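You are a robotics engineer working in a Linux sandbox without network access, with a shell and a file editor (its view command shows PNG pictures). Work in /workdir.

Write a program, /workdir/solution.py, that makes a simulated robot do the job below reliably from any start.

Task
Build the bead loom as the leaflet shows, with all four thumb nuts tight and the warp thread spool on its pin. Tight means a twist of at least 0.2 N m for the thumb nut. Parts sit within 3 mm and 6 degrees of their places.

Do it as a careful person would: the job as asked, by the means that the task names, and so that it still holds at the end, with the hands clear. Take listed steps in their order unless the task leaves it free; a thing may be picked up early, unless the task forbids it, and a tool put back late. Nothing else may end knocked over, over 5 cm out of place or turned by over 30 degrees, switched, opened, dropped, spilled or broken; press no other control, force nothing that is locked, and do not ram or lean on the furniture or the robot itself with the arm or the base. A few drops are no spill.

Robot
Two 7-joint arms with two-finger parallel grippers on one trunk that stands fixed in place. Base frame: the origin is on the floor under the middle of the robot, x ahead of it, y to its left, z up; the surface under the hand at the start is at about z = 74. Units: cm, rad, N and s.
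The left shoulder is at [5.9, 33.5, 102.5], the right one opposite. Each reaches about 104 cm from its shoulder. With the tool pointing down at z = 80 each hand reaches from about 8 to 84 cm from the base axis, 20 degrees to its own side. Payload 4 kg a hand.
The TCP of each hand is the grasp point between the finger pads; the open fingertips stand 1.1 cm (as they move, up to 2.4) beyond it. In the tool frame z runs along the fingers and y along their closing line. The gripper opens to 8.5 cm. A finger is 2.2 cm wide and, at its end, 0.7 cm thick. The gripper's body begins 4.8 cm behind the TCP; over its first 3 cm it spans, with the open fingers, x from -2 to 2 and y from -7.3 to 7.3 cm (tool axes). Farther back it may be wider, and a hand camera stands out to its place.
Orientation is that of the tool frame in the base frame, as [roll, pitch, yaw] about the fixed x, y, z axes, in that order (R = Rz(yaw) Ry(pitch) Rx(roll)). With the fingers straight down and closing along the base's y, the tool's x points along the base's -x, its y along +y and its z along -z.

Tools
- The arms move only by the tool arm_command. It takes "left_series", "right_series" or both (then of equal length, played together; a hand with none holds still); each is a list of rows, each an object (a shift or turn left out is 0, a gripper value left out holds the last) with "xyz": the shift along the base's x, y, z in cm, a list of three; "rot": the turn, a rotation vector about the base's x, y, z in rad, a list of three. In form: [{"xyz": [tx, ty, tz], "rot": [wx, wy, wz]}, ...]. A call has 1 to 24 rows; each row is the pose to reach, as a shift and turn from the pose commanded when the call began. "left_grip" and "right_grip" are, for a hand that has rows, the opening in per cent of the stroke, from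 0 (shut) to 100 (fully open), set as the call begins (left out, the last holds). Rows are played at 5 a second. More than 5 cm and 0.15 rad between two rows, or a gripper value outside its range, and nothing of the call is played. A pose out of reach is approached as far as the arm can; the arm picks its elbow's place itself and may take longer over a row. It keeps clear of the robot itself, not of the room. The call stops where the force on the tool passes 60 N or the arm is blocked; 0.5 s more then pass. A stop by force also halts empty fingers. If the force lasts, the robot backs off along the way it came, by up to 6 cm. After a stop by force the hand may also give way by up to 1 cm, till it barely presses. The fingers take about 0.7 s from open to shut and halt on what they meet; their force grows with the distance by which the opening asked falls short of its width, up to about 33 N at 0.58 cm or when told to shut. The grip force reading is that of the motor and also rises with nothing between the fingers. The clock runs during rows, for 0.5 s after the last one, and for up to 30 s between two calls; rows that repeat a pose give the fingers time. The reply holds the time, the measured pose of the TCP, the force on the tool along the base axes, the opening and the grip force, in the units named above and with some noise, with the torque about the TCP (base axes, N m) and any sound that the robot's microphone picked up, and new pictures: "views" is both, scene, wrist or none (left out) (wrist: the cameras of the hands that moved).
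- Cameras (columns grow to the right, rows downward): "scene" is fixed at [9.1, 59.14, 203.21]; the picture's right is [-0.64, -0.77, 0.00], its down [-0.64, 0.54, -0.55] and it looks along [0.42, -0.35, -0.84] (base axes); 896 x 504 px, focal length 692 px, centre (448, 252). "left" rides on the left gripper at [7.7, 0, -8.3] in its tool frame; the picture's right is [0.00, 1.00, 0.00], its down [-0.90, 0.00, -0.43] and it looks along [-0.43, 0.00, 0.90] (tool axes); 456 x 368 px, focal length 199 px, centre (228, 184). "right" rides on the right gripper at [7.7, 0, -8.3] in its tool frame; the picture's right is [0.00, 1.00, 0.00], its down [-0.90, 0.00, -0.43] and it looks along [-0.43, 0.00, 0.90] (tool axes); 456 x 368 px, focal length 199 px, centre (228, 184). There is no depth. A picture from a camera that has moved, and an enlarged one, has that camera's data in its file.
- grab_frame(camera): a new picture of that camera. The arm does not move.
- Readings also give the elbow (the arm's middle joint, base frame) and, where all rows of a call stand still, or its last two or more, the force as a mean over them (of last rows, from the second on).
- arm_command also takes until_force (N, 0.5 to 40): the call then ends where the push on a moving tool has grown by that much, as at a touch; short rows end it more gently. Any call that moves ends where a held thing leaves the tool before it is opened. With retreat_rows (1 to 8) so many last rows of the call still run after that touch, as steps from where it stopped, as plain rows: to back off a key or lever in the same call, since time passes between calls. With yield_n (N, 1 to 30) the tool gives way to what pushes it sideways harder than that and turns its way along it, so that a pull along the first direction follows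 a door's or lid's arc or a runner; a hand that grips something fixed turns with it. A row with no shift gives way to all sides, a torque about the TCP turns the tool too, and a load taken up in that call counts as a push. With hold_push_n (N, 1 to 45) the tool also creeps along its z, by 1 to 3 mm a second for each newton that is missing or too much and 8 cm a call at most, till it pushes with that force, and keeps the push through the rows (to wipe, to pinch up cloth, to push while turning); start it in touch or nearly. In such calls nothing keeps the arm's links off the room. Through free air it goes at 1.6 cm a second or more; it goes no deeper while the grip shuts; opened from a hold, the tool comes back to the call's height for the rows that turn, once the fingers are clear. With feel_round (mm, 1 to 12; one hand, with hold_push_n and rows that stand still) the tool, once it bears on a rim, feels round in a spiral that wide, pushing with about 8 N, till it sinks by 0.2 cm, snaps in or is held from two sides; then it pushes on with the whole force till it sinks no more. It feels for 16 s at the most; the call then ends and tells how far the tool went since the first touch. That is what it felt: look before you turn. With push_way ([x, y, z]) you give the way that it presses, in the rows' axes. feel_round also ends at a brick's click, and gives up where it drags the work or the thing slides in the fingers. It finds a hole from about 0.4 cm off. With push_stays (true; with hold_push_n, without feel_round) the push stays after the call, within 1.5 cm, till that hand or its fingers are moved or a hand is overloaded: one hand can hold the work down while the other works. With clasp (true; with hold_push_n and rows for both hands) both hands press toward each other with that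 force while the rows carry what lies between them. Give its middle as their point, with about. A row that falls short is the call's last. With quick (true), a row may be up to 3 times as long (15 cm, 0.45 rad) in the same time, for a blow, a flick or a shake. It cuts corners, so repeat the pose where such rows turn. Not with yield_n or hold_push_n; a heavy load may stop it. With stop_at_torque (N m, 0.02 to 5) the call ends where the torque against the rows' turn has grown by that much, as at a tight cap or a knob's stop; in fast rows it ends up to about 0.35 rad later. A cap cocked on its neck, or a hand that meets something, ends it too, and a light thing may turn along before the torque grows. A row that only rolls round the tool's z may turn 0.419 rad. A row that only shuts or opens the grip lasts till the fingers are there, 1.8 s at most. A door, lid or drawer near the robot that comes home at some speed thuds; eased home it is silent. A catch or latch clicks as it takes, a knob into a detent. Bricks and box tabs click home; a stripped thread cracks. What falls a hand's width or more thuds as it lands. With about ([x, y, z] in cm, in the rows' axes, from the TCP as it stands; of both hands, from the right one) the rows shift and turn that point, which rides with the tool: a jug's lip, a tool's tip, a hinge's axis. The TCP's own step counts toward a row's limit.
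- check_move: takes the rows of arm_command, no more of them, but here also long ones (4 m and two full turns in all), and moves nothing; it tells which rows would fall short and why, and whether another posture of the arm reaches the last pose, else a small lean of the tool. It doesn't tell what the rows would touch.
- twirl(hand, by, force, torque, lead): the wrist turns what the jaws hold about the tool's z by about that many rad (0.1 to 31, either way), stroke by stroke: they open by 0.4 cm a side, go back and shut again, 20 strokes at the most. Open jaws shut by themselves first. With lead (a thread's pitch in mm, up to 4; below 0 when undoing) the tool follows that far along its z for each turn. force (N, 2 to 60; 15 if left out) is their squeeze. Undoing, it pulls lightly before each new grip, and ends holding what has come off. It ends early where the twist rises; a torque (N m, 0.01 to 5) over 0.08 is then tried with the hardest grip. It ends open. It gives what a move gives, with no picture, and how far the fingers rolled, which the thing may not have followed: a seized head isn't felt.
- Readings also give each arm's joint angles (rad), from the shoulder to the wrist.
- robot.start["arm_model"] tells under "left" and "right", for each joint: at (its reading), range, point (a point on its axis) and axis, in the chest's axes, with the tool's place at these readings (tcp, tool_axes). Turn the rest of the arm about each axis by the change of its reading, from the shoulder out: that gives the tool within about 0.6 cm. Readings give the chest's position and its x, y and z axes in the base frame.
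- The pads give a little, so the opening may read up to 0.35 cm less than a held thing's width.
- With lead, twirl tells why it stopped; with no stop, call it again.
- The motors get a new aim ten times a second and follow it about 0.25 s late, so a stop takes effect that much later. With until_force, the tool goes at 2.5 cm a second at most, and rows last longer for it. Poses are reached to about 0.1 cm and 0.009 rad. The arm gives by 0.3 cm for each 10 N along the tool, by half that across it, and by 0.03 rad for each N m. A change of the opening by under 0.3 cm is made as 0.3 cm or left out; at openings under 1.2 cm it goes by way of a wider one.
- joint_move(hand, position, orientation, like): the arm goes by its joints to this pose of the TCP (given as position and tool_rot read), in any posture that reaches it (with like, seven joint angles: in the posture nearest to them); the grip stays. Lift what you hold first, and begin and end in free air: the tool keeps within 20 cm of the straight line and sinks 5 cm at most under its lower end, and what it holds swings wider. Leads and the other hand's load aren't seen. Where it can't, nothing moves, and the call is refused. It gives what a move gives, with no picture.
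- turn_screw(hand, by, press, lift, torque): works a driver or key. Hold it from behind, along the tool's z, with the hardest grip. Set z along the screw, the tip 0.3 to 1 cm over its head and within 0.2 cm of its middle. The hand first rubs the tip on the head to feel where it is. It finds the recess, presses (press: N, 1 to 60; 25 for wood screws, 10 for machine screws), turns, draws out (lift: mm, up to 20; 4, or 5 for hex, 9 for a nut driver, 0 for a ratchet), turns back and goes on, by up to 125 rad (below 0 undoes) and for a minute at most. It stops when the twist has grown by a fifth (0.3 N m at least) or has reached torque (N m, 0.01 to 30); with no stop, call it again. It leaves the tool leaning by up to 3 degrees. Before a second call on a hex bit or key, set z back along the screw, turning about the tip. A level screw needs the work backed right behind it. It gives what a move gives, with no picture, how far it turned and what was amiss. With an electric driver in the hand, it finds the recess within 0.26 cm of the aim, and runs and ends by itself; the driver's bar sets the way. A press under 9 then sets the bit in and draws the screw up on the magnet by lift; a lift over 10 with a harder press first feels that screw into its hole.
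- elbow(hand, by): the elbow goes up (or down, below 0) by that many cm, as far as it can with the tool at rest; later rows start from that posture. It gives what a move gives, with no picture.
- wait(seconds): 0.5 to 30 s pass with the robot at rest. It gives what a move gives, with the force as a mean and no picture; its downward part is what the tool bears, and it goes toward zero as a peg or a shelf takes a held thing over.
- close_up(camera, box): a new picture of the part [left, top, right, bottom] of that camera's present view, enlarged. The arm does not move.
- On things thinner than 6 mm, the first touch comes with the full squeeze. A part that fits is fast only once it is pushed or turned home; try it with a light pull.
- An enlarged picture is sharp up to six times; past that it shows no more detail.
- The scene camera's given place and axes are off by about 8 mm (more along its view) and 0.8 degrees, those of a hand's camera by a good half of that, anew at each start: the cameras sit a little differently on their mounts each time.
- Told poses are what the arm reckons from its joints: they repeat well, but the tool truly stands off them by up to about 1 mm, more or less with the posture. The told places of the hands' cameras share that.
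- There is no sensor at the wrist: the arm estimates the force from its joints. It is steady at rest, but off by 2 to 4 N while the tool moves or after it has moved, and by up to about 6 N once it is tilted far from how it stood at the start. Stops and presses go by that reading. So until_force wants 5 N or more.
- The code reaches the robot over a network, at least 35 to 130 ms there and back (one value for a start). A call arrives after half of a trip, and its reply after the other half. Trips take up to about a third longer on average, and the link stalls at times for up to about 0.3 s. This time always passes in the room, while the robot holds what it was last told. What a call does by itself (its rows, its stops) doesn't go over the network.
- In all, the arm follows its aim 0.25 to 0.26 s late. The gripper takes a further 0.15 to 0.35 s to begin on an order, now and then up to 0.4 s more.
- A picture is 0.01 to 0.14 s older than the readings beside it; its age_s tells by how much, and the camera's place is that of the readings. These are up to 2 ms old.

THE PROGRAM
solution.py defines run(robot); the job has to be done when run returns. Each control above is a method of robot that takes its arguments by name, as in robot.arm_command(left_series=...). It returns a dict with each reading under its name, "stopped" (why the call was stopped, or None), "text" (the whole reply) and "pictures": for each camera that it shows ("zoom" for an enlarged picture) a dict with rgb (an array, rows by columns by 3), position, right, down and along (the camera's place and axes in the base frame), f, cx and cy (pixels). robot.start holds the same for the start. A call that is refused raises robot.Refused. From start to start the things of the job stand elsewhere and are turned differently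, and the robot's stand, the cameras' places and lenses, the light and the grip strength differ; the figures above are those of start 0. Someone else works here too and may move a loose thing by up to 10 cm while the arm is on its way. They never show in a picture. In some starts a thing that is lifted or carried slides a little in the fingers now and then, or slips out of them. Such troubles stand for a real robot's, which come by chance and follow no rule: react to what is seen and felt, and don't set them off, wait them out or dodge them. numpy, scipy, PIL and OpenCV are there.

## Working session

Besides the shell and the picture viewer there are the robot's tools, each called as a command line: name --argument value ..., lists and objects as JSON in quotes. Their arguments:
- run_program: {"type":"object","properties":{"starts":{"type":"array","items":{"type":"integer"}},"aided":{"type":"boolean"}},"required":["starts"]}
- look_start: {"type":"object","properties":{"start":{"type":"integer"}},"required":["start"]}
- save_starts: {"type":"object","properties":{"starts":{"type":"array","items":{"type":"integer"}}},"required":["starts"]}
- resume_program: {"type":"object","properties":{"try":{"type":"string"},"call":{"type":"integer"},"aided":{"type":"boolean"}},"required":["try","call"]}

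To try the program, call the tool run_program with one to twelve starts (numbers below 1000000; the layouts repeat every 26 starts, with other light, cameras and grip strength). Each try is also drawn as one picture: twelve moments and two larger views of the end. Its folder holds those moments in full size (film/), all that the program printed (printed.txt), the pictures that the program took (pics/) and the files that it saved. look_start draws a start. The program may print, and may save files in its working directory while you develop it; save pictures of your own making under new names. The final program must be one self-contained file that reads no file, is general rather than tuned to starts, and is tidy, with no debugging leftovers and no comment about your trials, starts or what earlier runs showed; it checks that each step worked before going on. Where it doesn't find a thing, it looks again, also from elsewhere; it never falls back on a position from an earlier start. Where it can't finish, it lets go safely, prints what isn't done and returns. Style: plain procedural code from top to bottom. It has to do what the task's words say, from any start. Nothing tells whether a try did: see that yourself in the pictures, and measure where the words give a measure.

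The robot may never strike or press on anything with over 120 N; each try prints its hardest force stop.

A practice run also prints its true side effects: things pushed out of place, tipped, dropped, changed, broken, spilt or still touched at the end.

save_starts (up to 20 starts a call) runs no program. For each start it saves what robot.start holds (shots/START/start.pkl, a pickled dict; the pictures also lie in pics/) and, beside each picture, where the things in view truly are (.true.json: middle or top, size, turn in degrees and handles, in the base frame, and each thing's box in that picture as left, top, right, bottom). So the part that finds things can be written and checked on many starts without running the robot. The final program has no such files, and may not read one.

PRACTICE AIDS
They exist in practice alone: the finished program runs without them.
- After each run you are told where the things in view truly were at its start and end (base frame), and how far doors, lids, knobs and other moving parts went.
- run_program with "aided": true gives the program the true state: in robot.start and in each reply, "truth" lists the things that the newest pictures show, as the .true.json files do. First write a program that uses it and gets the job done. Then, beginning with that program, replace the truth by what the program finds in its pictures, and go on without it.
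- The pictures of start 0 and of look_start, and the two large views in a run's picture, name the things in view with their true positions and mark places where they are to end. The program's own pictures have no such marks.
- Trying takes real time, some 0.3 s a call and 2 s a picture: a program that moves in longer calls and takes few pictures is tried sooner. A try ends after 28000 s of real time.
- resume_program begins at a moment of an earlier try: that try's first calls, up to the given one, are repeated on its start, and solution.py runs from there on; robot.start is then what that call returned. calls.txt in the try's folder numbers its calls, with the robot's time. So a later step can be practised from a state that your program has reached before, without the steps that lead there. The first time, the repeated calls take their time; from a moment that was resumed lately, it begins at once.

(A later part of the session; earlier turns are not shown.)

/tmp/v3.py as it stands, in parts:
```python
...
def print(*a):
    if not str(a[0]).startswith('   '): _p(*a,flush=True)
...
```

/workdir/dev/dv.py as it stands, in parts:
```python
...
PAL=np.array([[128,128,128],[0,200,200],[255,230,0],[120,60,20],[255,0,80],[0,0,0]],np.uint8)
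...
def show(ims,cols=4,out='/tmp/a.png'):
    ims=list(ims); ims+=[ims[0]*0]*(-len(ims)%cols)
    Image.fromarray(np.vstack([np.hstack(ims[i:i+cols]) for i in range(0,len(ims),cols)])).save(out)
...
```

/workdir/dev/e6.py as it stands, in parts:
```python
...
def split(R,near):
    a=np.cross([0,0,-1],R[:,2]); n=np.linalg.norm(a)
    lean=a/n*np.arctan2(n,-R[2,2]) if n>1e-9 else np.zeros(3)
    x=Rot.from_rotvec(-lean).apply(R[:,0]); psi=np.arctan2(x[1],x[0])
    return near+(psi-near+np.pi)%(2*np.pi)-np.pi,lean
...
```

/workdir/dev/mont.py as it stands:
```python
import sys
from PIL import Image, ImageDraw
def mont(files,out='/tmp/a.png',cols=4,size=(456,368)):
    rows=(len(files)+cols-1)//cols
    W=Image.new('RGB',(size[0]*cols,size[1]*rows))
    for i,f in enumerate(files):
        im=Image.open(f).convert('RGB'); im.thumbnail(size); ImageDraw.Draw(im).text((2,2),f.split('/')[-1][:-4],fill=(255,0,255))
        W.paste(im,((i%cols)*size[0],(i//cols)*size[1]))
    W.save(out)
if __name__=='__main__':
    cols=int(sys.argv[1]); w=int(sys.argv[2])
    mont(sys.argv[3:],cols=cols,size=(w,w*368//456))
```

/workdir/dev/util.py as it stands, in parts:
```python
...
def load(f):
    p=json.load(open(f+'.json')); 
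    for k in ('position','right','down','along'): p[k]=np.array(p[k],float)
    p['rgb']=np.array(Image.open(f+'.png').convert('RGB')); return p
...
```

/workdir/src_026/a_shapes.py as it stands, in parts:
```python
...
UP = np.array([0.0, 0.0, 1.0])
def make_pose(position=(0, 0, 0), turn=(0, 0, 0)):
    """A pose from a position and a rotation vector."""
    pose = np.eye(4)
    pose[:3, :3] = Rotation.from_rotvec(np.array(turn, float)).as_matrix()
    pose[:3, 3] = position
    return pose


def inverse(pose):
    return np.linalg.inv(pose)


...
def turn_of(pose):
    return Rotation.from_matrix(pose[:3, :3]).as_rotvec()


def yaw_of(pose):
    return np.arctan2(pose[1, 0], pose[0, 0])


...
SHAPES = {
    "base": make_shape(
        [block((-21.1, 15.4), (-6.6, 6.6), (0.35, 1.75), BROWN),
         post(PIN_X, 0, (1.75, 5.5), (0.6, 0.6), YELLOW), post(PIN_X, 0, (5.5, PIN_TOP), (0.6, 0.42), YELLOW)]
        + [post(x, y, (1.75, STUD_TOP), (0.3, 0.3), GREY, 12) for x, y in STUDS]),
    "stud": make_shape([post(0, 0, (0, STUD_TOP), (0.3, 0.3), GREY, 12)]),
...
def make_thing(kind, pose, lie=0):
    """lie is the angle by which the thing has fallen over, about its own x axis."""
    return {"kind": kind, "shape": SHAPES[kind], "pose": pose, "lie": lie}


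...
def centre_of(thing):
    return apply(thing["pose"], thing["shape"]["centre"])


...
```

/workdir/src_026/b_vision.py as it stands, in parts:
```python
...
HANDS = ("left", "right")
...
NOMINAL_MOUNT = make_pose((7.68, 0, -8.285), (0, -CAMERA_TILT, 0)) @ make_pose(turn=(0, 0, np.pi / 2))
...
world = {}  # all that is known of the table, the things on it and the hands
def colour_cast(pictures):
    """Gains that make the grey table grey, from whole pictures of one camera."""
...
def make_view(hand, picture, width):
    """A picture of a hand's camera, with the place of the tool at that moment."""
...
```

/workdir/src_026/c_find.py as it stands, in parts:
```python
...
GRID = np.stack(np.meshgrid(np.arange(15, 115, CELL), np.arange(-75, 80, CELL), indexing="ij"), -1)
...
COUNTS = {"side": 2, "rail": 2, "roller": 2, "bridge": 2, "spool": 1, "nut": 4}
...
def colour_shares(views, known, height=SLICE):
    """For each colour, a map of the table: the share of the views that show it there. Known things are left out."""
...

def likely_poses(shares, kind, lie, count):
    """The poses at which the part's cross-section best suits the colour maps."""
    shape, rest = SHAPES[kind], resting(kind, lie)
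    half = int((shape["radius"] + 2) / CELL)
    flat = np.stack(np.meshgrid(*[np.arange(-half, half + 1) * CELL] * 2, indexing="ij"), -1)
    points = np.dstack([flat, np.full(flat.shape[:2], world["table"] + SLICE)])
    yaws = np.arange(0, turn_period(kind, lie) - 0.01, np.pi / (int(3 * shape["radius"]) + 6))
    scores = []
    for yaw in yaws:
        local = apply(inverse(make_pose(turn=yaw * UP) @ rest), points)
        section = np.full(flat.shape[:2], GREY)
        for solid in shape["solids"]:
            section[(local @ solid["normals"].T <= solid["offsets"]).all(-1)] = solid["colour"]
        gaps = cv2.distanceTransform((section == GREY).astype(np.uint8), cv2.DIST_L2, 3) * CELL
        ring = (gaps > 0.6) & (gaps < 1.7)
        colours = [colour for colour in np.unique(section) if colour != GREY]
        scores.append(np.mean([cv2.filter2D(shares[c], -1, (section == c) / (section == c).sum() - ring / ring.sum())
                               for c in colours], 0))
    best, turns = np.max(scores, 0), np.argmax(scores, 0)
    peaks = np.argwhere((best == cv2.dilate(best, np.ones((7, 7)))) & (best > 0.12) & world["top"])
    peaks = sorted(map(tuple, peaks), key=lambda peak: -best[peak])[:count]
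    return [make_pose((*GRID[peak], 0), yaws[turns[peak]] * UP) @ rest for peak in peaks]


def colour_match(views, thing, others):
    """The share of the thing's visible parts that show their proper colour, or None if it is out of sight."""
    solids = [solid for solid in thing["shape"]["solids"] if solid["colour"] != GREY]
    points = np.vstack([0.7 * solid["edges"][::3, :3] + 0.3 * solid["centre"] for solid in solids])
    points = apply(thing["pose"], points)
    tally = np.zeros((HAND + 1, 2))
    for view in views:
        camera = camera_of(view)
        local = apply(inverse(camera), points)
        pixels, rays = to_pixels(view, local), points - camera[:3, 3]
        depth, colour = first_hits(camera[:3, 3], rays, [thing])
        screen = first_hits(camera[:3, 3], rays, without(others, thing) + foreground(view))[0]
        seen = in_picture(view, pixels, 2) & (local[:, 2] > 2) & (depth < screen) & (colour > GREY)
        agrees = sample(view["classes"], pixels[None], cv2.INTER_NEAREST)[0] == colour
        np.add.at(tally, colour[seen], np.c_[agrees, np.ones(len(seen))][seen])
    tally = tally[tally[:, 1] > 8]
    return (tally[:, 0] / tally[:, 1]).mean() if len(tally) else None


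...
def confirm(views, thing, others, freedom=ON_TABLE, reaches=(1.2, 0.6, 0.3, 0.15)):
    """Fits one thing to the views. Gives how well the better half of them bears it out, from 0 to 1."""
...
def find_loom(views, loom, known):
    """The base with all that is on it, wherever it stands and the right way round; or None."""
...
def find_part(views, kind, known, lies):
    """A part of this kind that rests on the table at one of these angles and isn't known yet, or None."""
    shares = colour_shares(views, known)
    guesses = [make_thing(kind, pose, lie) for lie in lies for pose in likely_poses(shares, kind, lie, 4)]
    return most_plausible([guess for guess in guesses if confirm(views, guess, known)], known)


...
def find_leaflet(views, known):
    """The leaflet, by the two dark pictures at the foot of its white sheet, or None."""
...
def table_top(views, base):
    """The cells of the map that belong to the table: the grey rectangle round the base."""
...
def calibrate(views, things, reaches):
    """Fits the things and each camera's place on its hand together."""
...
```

```bash
cd /workdir && python3 dev/mont.py 4 456 runs/026_start122/pics/{000_left,006_left,008_left,011_left,013_left,017_left,000_right,020_right,023_right,025_right,028_right,031_right}.png
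```

```text
(no output)
```

View /tmp/a.png

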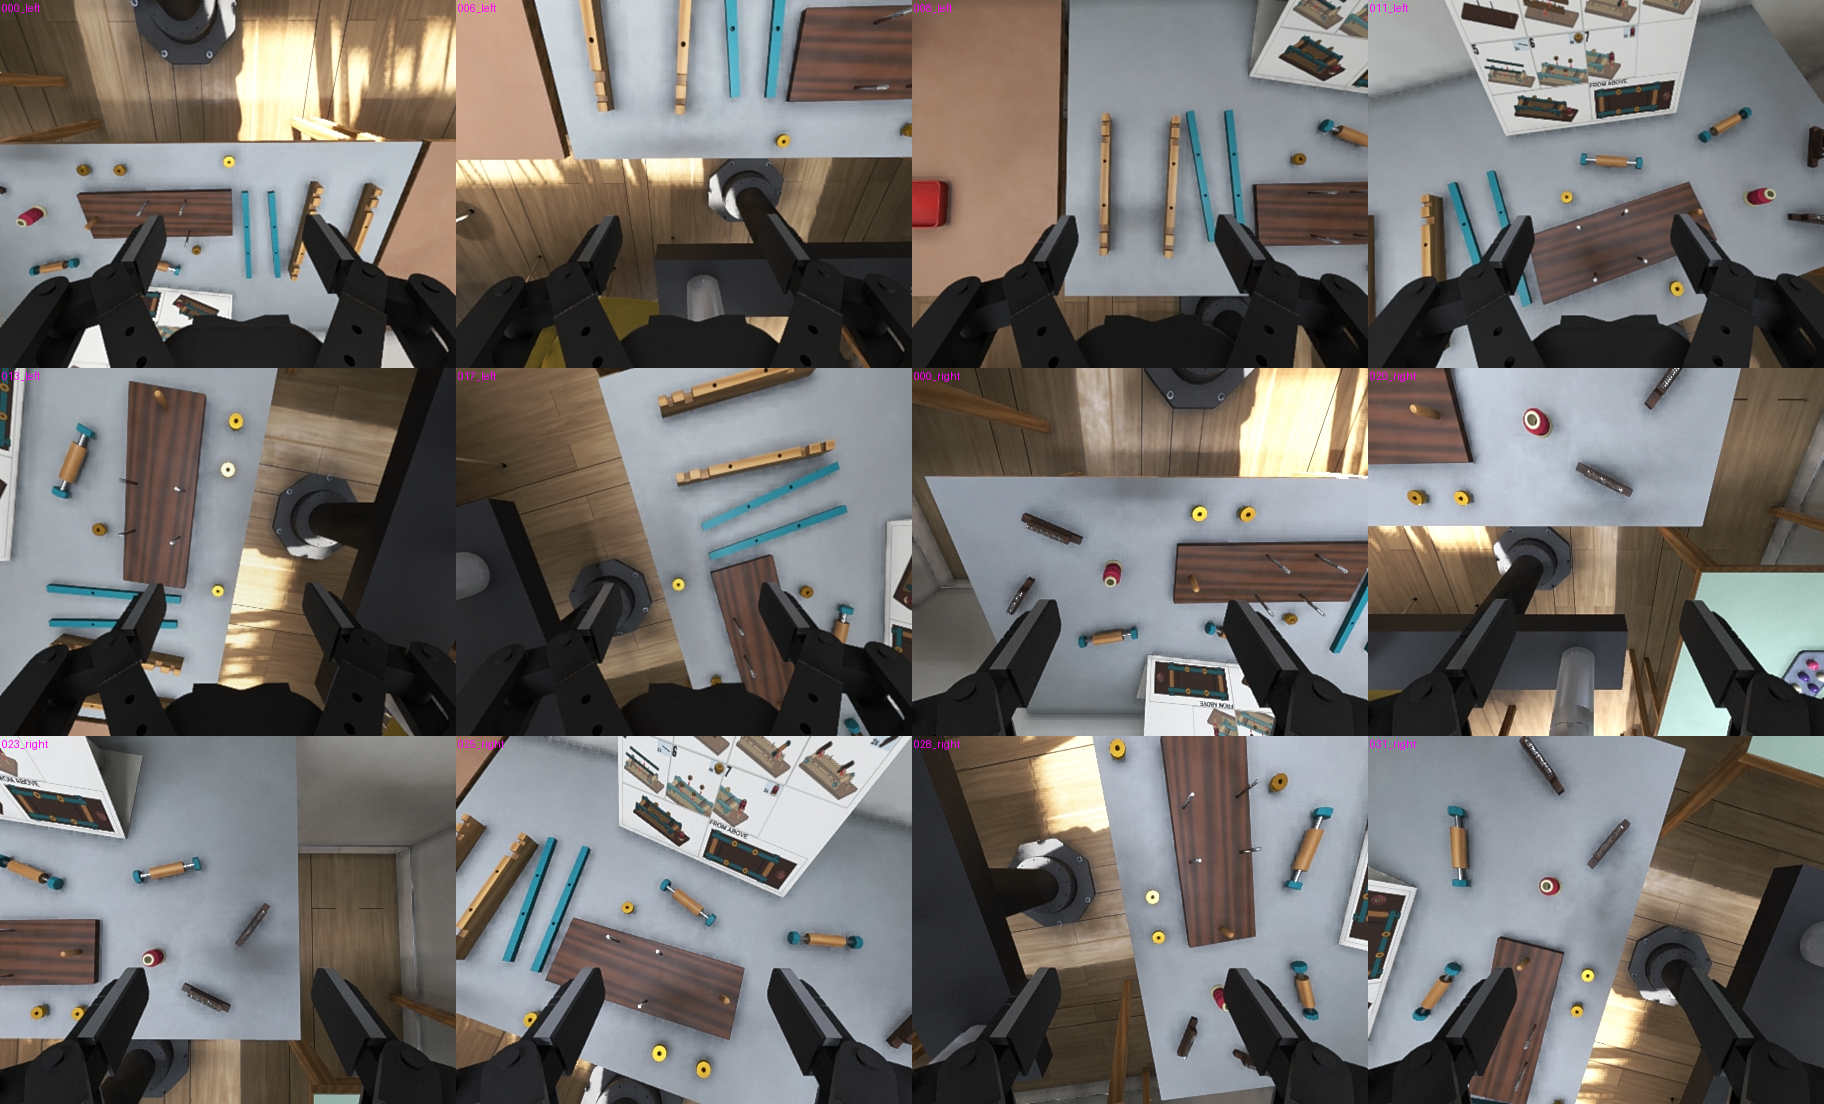

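```bash
cd /workdir && cat > dev/replay.py <<'EOF'
exec(open('/workdir/dev/dv.py').read())
import json,os
def loadpic(f):
    p=json.load(open(f[:-4]+'.json')); p['rgb']=np.array(Image.open(f).convert('RGB')); return p
def survey_of(run):
    P={}
    for h in HANDS:
        fs=sorted(glob.glob('/workdir/runs/%s/pics/*_%s.png'%(run,h)))[:6]
        P[h]=[loadpic(f) for f in fs]
    return P
def ready(P):
    world.update(table=74.0, mount={hand: NOMINAL_MOUNT for hand in HANDS}, top=np.ones(GRID.shape[:2], bool))
    world['gains']={h:colour_cast(P[h]) for h in HANDS}
    print(world['gains'])
    views=[make_view(h,p,8.52) for h in HANDS for p in P[h]]
    return views
EOF
cat > /tmp/r1.py <<'EOF'
exec(open('/workdir/dev/replay.py').read())
views=ready(survey_of(sys.argv[1]))
base=find_loom(views,make_thing('base',np.eye(4)),[])
print(base['pose'][:3,3],np.degrees(yaw_of(base['pose'])),base['score'])
calibrate(views,[base],(2.0,1.2,.6,.3))
print(base['pose'][:3,3],np.degrees(yaw_of(base['pose'])),base['score'])
for h in HANDS: print((inverse(NOMINAL_MOUNT)@world['mount'][h])[:3,3],turn_of(inverse(NOMINAL_MOUNT)@world['mount'][h]))
world['top']=table_top(views,base); g=GRID[world['top']]; print(g.min(0),g.max(0))
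leaf=find_leaflet(views,[base]); print(leaf and leaf['pose'][:3,3])
T=[base]+([leaf] if leaf else [])
for kind,count in COUNTS.items():
    for _ in range(count):
        p=find_part(views,kind,T,(0,))
        print(kind,p and (centre_of(p),p['score']))
        if p: T.append(p)
show([PAL[v['classes']] for v in views])
EOF
python3 /tmp/r1.py 026_start122
```

```text
{'left': array([1.043, 1.   , 0.964]), 'right': array([1.051, 1.   , 0.944])}
[51.68  77.542 74.   ] -89.65687860969967 0.55
[52.421 78.457 74.   ] -91.34819489720194 0.55
[ 0.565  0.186 -1.44 ] [-0.005 -0.018  0.02 ]
[-0.  0.  0.] [ 0.  0. -0.]
[ 43.25 -60.  ] [68.   79.75]
leaflet 0.57
[90.1 -1.  74. ]
side None
side None
rail None
rail None
roller None
roller None
bridge (array([ 53.702, -39.987,  75.675]), np.float64(0.7983262744868457))
bridge (array([56.452, 14.846, 75.675]), np.float64(0.6528715236957687))
spool (array([ 62.108, -29.185,  76.5  ]), np.float64(0.7607288403081913))
nut (array([ 50.351, -13.199,  74.8  ]), np.float64(0.8630769230769231))
nut (array([48.65 , 18.844, 74.8  ]), np.float64(0.6215068464582065))
nut (array([50.099, -5.779, 74.8  ]), np.float64(0.6055874599865072))
nut None
```

View /tmp/a.png

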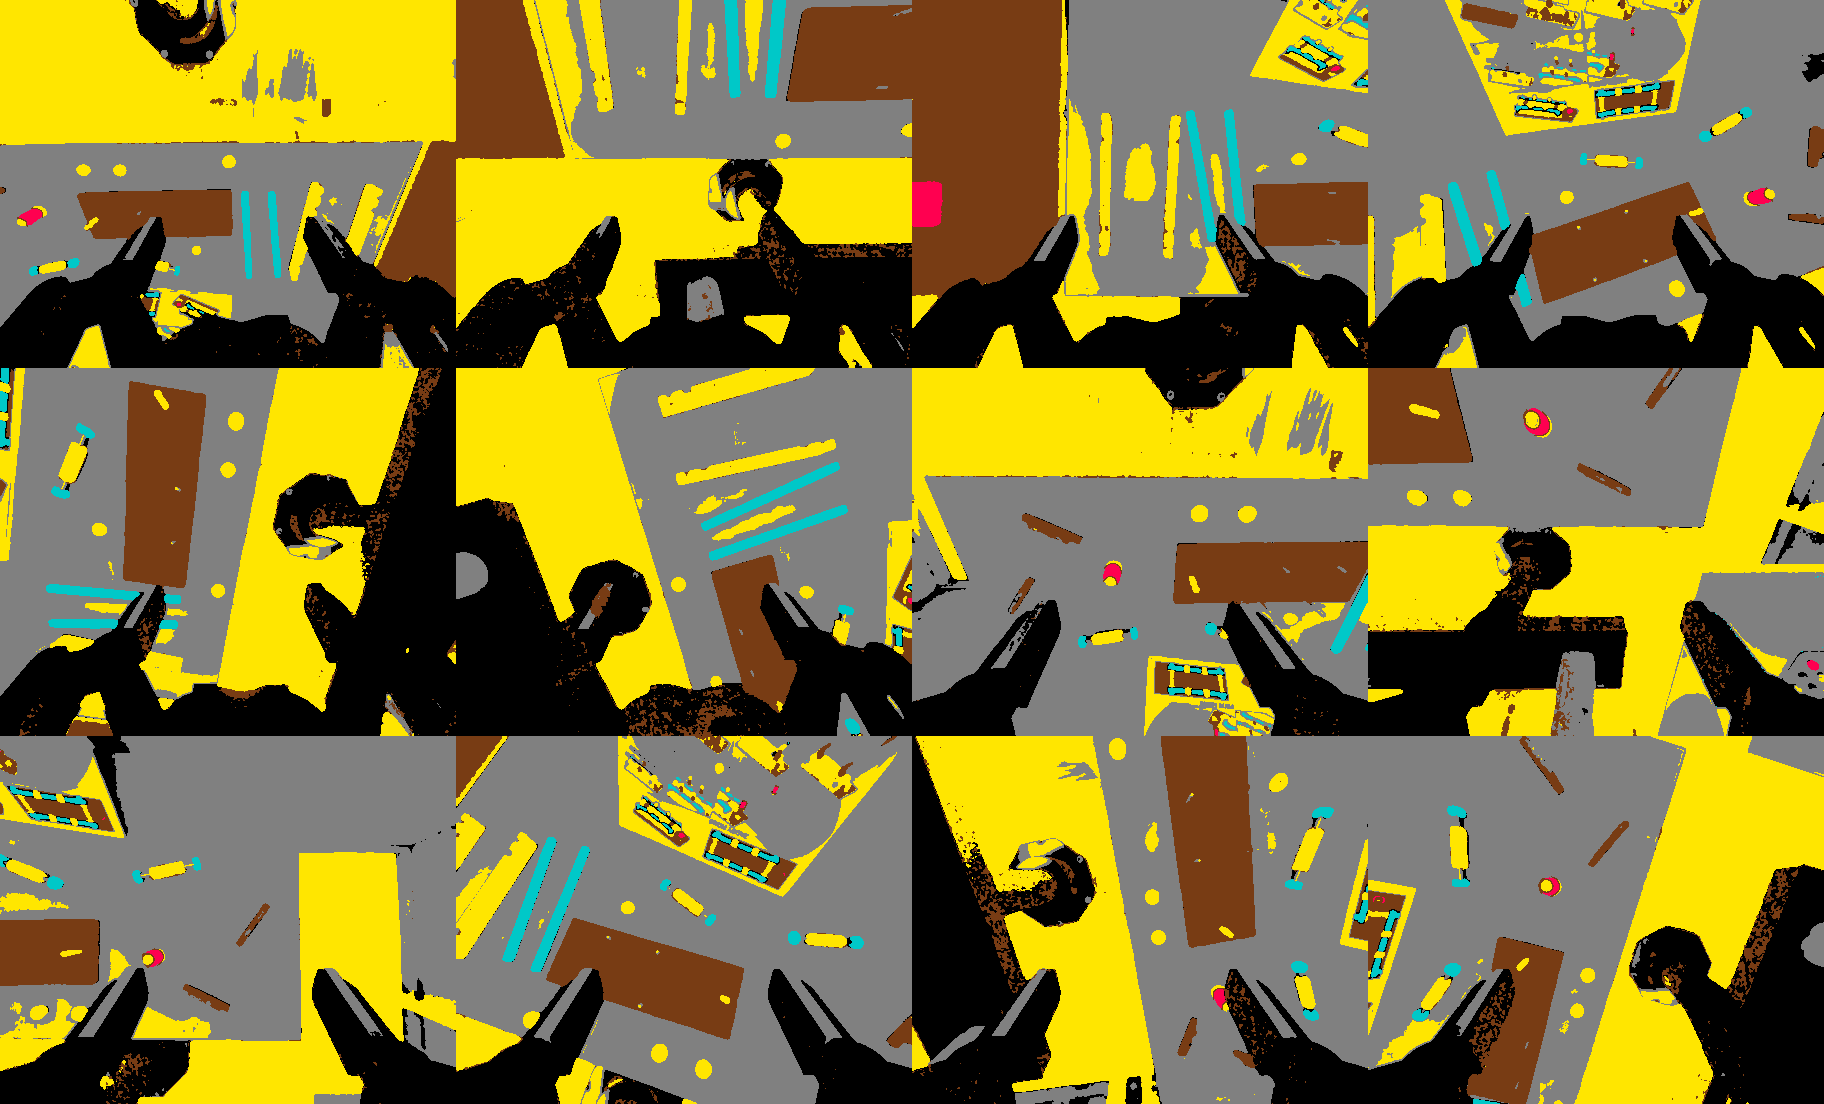

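```bash
cd /workdir && cat > /tmp/r2.py <<'EOF'
exec(open('/workdir/dev/replay.py').read())
views=ready(survey_of(sys.argv[1]))
poses = likely_poses(colour_shares(views, [], 1.5), "base", 0, 6)
poses += [pose @ make_pose(SHAPES["base"]["centre"] * (2, 0, 0), np.pi * UP) for pose in poses]
for p in poses:
    g=make_thing('base',p); s=confirm(views,g,[],reaches=(2.0,1.2,.6,.3))
    print(p[:2,3],centre_of(g),'%.0f'%np.degrees(yaw_of(g['pose'])),'%.2f'%s,g['support'],colour_match(views,g,[]))
EOF
python3 /tmp/r2.py 026_start122; ls shots | wc -l; ls shots/0 shots/0/pics
```

```text
{'left': array([1.043, 1.   , 0.964]), 'right': array([1.051, 1.   , 0.944])}
[62.431  4.349] [62.175  0.989 78.075] 91 0.62 [0.655 0.673 0.17  0.153] 0.712917738191329
[52.069 82.599] [51.666 80.392 78.075] 90 0.28 [0.    0.469 0.333 0.   ] 0.5
[103.569  82.349] [102.706  80.704  78.075] 90 0.09 [0.202 0.    0.054 0.   ] 0.5
[66.6  68.25] [63.382 68.799 78.075] 0 0.51 [0.323 0.508 0.652 0.   ] 0.5
[94.85 68.5 ] [91.738 68.965 78.075] 0 0.15 [0.348 0.152 0.057 0.   ] 0.4570957095709571
[ 15.069 -24.151] [ 14.044 -26.8    78.075] 88 0.08 [0.027 0.021 0.185 0.17 ] 0.09213051823416507
[62.569 -1.349] [62.183  0.874 78.075] -89 0.37 [0.551 0.275 0.495 0.115] 0.4877183406113537
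[51.931 76.901] [51.663 80.392 78.075] -90 0.55 [0.   0.65 0.45 0.  ] 1.0
[103.431  76.651] [103.242  80.706  78.075] -90 0.19 [0.    0.294 0.078 0.   ] 1.0
[60.9  68.25] [63.382 68.799 78.075] -180 0.69 [0.244 0.722 0.652 0.   ] 0.5
[89.15 68.5 ] [91.729 68.964 78.075] -180 0.16 [0.399 0.152 0.049 0.   ] 0.4560260586319218
[ 14.931 -29.849] [ 14.059 -26.789  78.075] -92 0.07 [0.033 0.201 0.034 0.12 ] 0.09230769230769231
26
shots/0:
pics
start.pkl

shots/0/pics:
000_left.json
000_left.png
000_left.true.json
000_right.json
000_right.png
000_right.true.json
000_scene.json
000_scene.png
000_scene.true.json
```

save_starts --starts '[1000,1001,1002,1003,1004,1005,1006,1007,1008,1009,1010,1011,1012,1013,1014,1015,1016,1017,1018,1019]'

```text
shots/1000: start.pkl, pics/000_scene.true.json, pics/000_right.true.json, pics/000_left.true.json
shots/1001: start.pkl, pics/000_scene.true.json, pics/000_right.true.json, pics/000_left.true.json
shots/1002: start.pkl, pics/000_scene.true.json, pics/000_right.true.json, pics/000_left.true.json
shots/1003: start.pkl, pics/000_scene.true.json, pics/000_right.true.json, pics/000_left.true.json
shots/1004: start.pkl, pics/000_scene.true.json, pics/000_right.true.json, pics/000_left.true.json
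shots/1005: start.pkl, pics/000_scene.true.json, pics/000_right.true.json, pics/000_left.true.json
shots/1006: start.pkl, pics/000_scene.true.json, pics/000_right.true.json, pics/000_left.true.json
shots/1007: start.pkl, pics/000_scene.true.json, pics/000_right.true.json, pics/000_left.true.json
shots/1008: start.pkl, pics/000_scene.true.json, pics/000_right.true.json, pics/000_left.true.json
shots/1009: start.pkl, pics/000_scene.true.json, pics/000_right.true.json, pics/000_left.true.json
shots/1010: start.pkl, pics/000_scene.true.json, pics/000_right.true.json, pics/000_left.true.json
shots/1011: start.pkl, pics/000_scene.true.json, pics/000_right.true.json, pics/000_left.true.json
shots/1012: start.pkl, pics/000_scene.true.json, pics/000_right.true.json, pics/000_left.true.json
shots/1013: start.pkl, pics/000_scene.true.json, pics/000_right.true.json, pics/000_left.true.json
shots/1014: start.pkl, pics/000_scene.true.json, pics/000_right.true.json, pics/000_left.true.json
shots/1015: start.pkl, pics/000_scene.true.json, pics/000_right.true.json, pics/000_left.true.json
shots/1016: start.pkl, pics/000_scene.true.json, pics/000_right.true.json, pics/000_left.true.json
shots/1017: start.pkl, pics/000_scene.true.json, pics/000_right.true.json, pics/000_left.true.json
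shots/1018: start.pkl, pics/000_scene.true.json, pics/000_right.true.json, pics/000_left.true.json
shots/1019: start.pkl, pics/000_scene.true.json, pics/000_right.true.json, pics/000_left.true.json
```

```bash
cd /workdir && python3 dev/mont.py 5 380 shots/10{00..19}/pics/000_scene.png && cp /tmp/a.png /tmp/b.png && python3 dev/mont.py 6 320 shots/{0..25}/pics/000_scene.png
```

```text
(no output)
```

View /tmp/b.png

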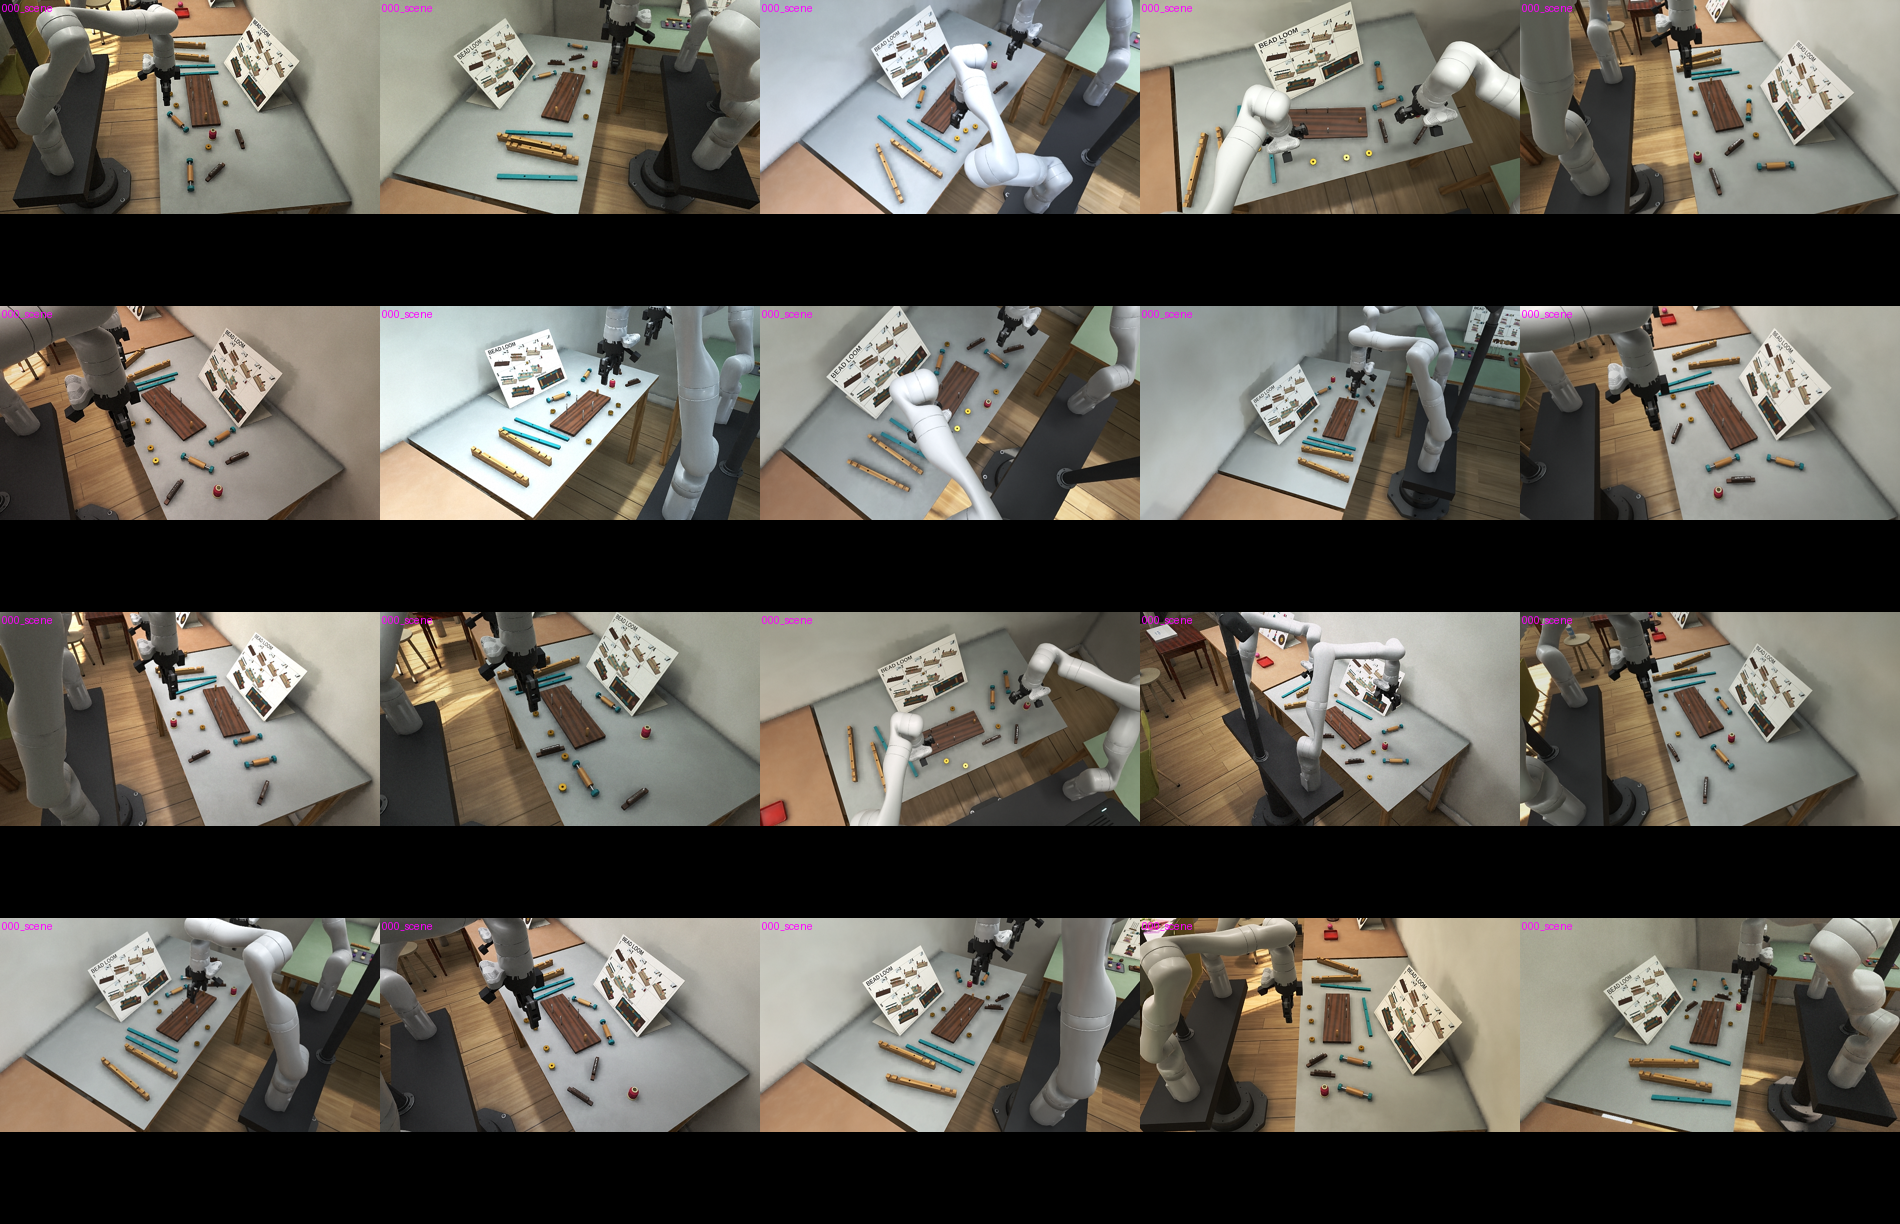

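View /tmp/a.png

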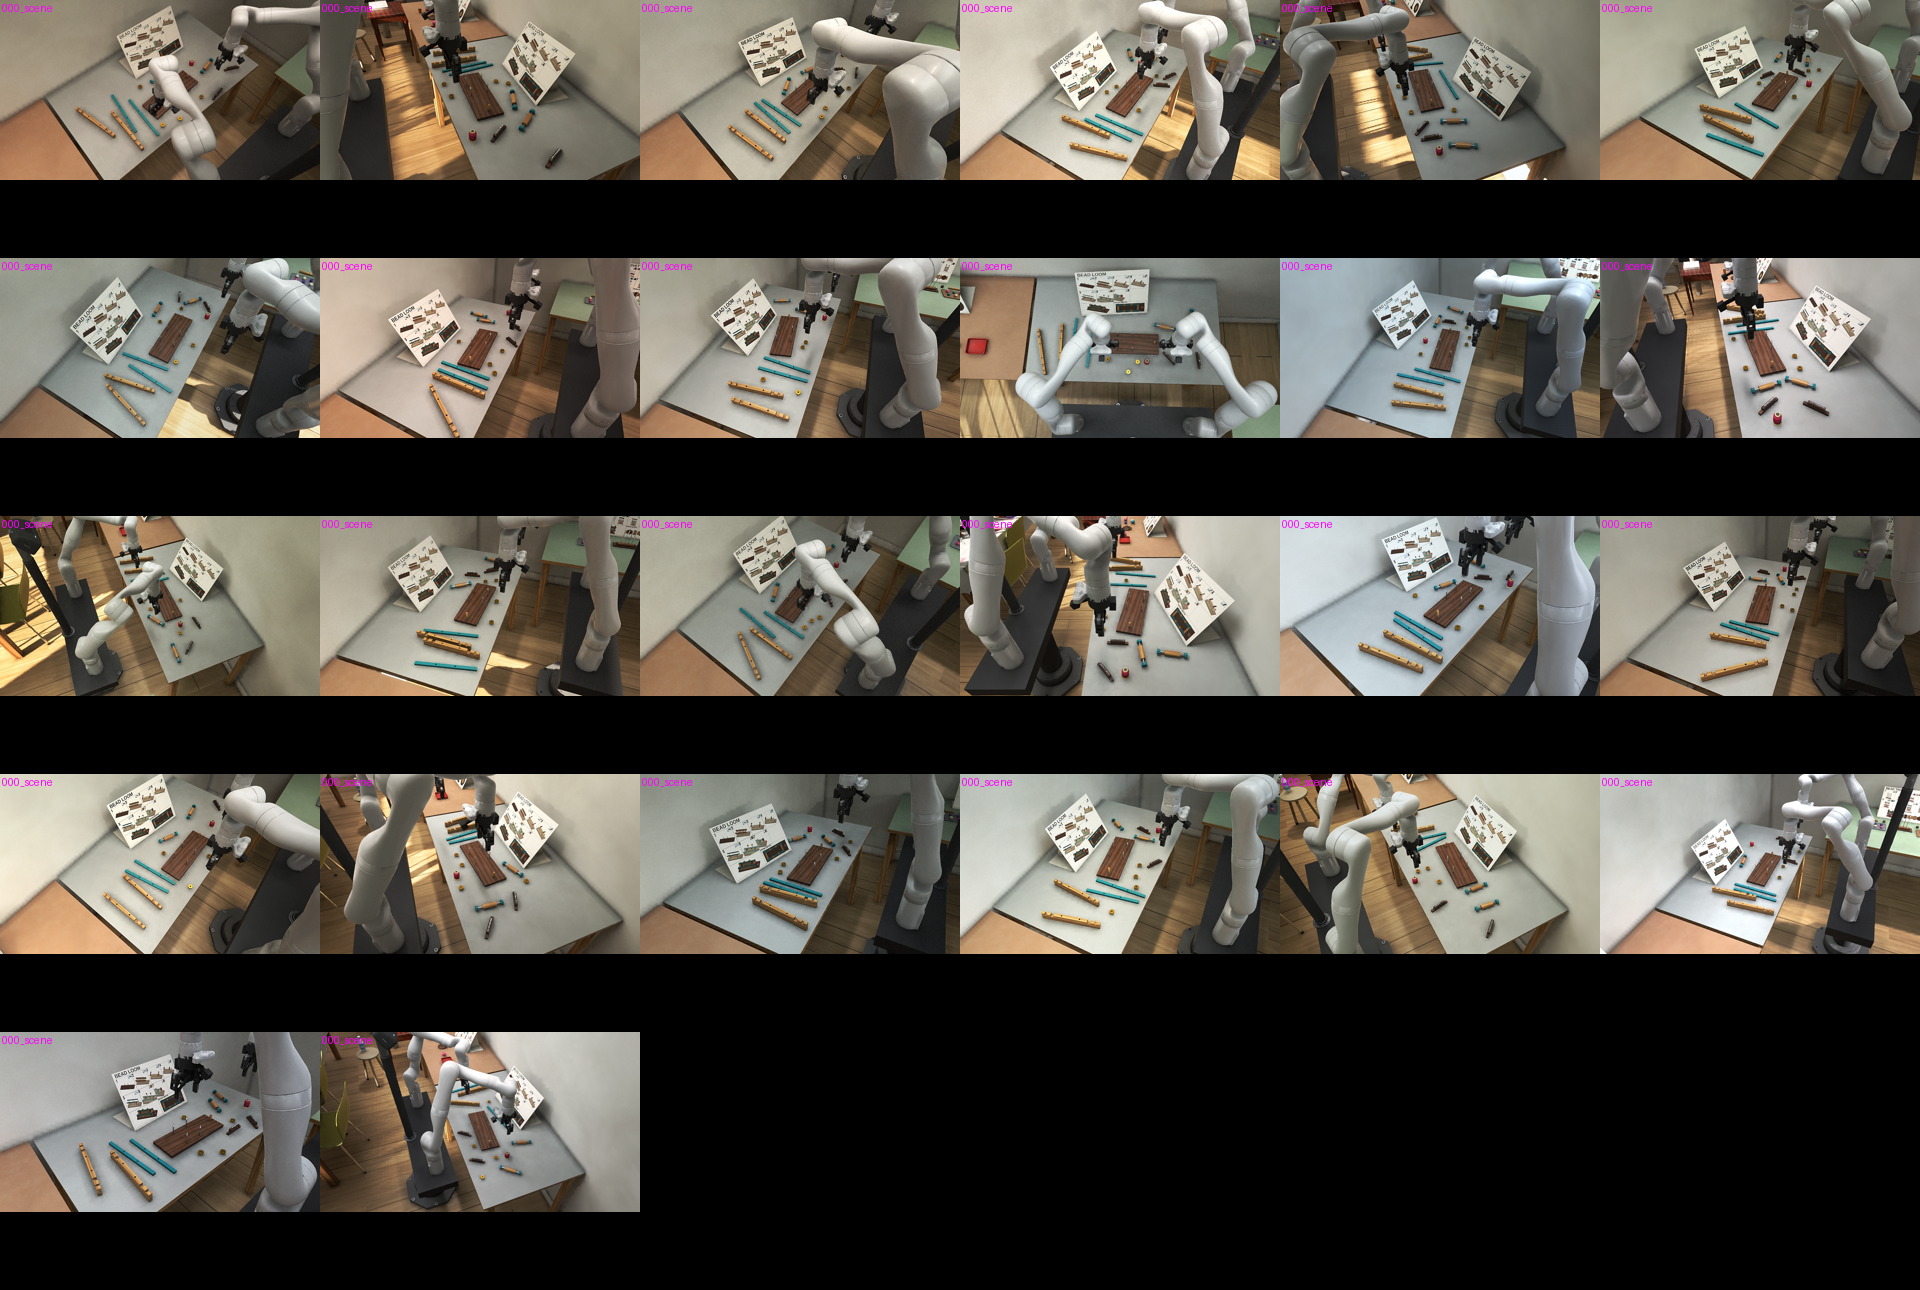

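```bash
cd /workdir && ls runs/026_start128/pics/*.png | tail -4; python3 dev/mont.py 2 912 $(ls runs/026_start128/pics/*.png | tail -4); ls runs | sed 's/.*_start//' | sort -n | uniq | tr '\n' ' '; ls runs/*/looks.pkl | wc -l; du -sh runs; df -h /workdir | tail -1
```

```text
runs/026_start128/pics/472_right.png
runs/026_start128/pics/476_left.png
runs/026_start128/pics/478_left.png
runs/026_start128/pics/481_left.png
1 2 3 4 6 8 9 12 13 19 22 25 26 27 29 30 31 33 35 36 37 40 41 42 43 47 57 66 72 106 110 112 122 127 128 52
6.1G	runs
/dev/vda        252G  9.5G   72G  12% /
```

View /tmp/a.png

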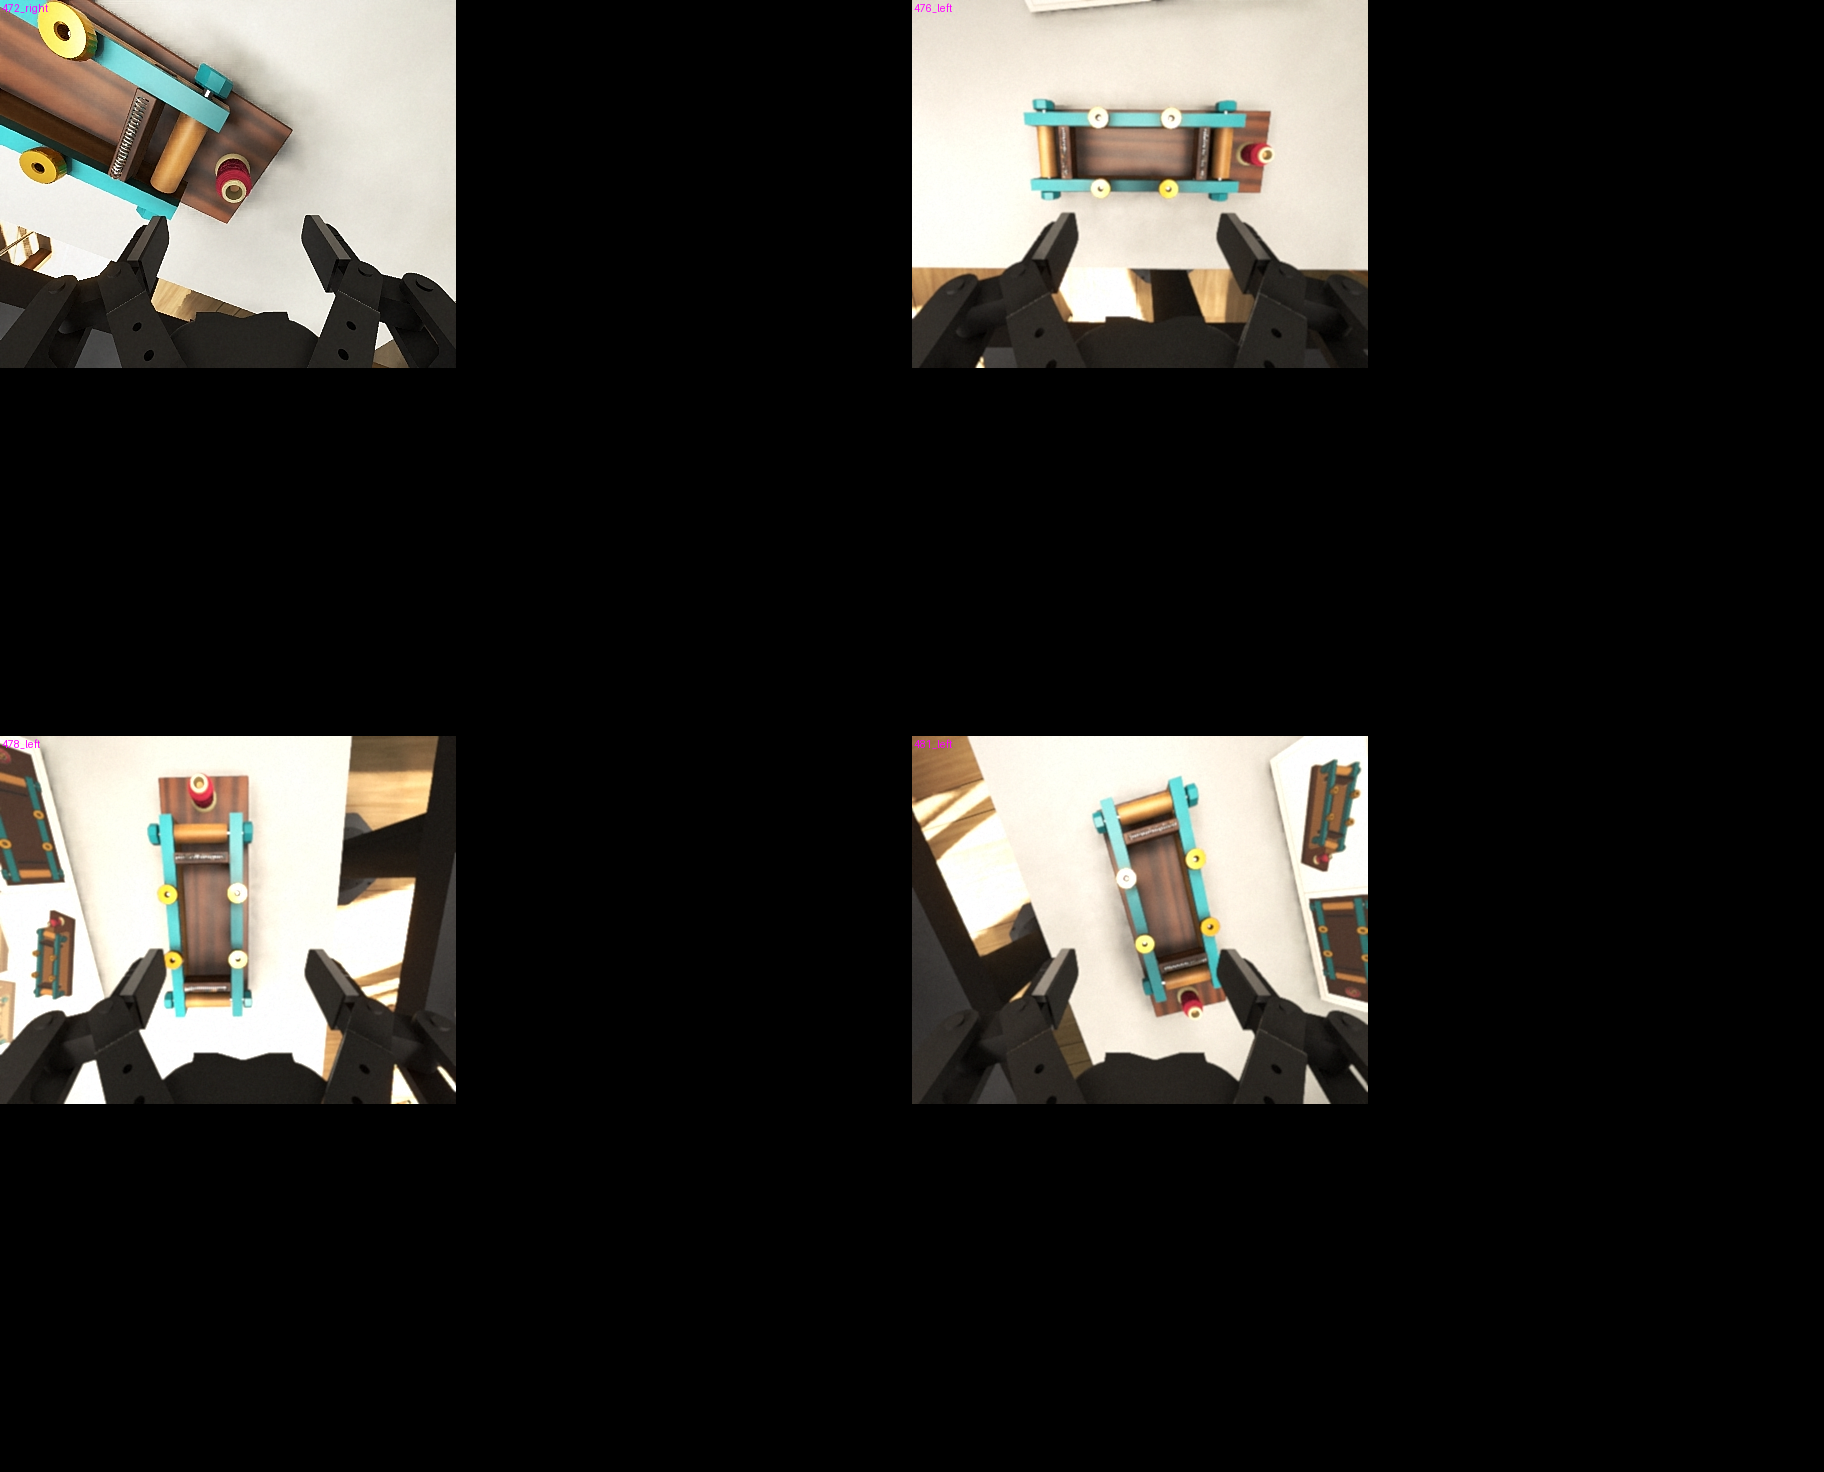

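```bash
cd /workdir && cat > /tmp/r3.py <<'EOF'
exec(open('/workdir/dev/replay.py').read())
import inspect
src=open('/workdir/src/c_find.py').read()
a=src.index('def likely_poses'); b=src.index('def colour_match')
exec(src[a:b].replace('def likely_poses','def lp2').replace('return [make_pose((*GRID[peak], 0), yaws[turns[peak]] * UP) @ rest for peak in peaks]','return [(GRID[peak],round(float(best[peak]),2)) for peak in peaks]'))
runs={}
for r in sorted(os.listdir('/workdir/runs')):
    if int(r[:3])>=8 and os.path.exists('/workdir/runs/%s/pics/028_right.png'%r) or os.path.exists('/workdir/runs/%s/pics/029_right.png'%r): runs[int(r.split('start')[1])]=r
for n,r in sorted(runs.items()):
    P=survey_of(r)
    world.update(table=74.0, mount={hand: NOMINAL_MOUNT for hand in HANDS}, top=np.ones(GRID.shape[:2], bool))
    world['gains']={h:colour_cast(P[h]) for h in HANDS}
    views=[make_view(h,p,8.52) for h in HANDS for p in P[h]]
    print(r,lp2(colour_shares(views,[],1.5),'base',0,3),flush=True)
EOF
python3 /tmp/r3.py
```

```text
010_start2 [(array([66.75,  5.5 ]), 0.87), (array([105. ,  77.5]), 0.35), (array([105.  ,  78.75]), 0.35)]
010_start3 [(array([56.25,  2.25]), 0.9), (array([15.25, 28.  ]), 0.3), (array([66.5, -8. ]), 0.27)]
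010_start9 [(array([53.5,  3. ]), 0.88), (array([61.75, 17.5 ]), 0.23), (array([61.  , 79.25]), 0.23)]
010_start19 [(array([57.5, -1. ]), 0.95), (array([ 69.25, -10.75]), 0.28), (array([66.75, 12.75]), 0.26)]
013_start26 [(array([65.5,  1.5]), 0.89), (array([52.25, 78.5 ]), 0.55), (array([103.75,  78.25]), 0.46)]
025_start27 [(array([62.75, 10.  ]), 0.93), (array([74.75, 21.  ]), 0.25), (array([57.75, 21.75]), 0.23)]
013_start33 [(array([66.25,  2.25]), 0.89), (array([78. , -7.5]), 0.29), (array([ 61.5, -10. ]), 0.27)]
024_start35 [(array([53.75,  3.  ]), 0.88), (array([49., 73.]), 0.4), (array([91.5, 77.5]), 0.4)]
013_start36 [(array([68.5 ,  7.25]), 0.87), (array([69.25, -2.75]), 0.54), (array([72.75, 19.5 ]), 0.23)]
015_start37 [(array([59.  , -2.75]), 0.94), (array([114.25,  11.75]), 0.28), (array([15.  , 28.25]), 0.28)]
023_start40 [(array([63.5 , 11.75]), 0.93), (array([75., -2.]), 0.27), (array([15. , 28.5]), 0.27)]
022_start43 [(array([67.5 , 11.75]), 0.96), (array([91.5 , 79.75]), 0.5), (array([93.5 , 79.75]), 0.49)]
026_start122 [(array([62.5,  1.5]), 0.88), (array([52.  , 79.75]), 0.57), (array([103.5,  79.5]), 0.54)]
026_start127 [(array([66.75, 11.  ]), 0.91), (array([ 15.  , -27.25]), 0.31), (array([60.  , -1.25]), 0.27)]
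```

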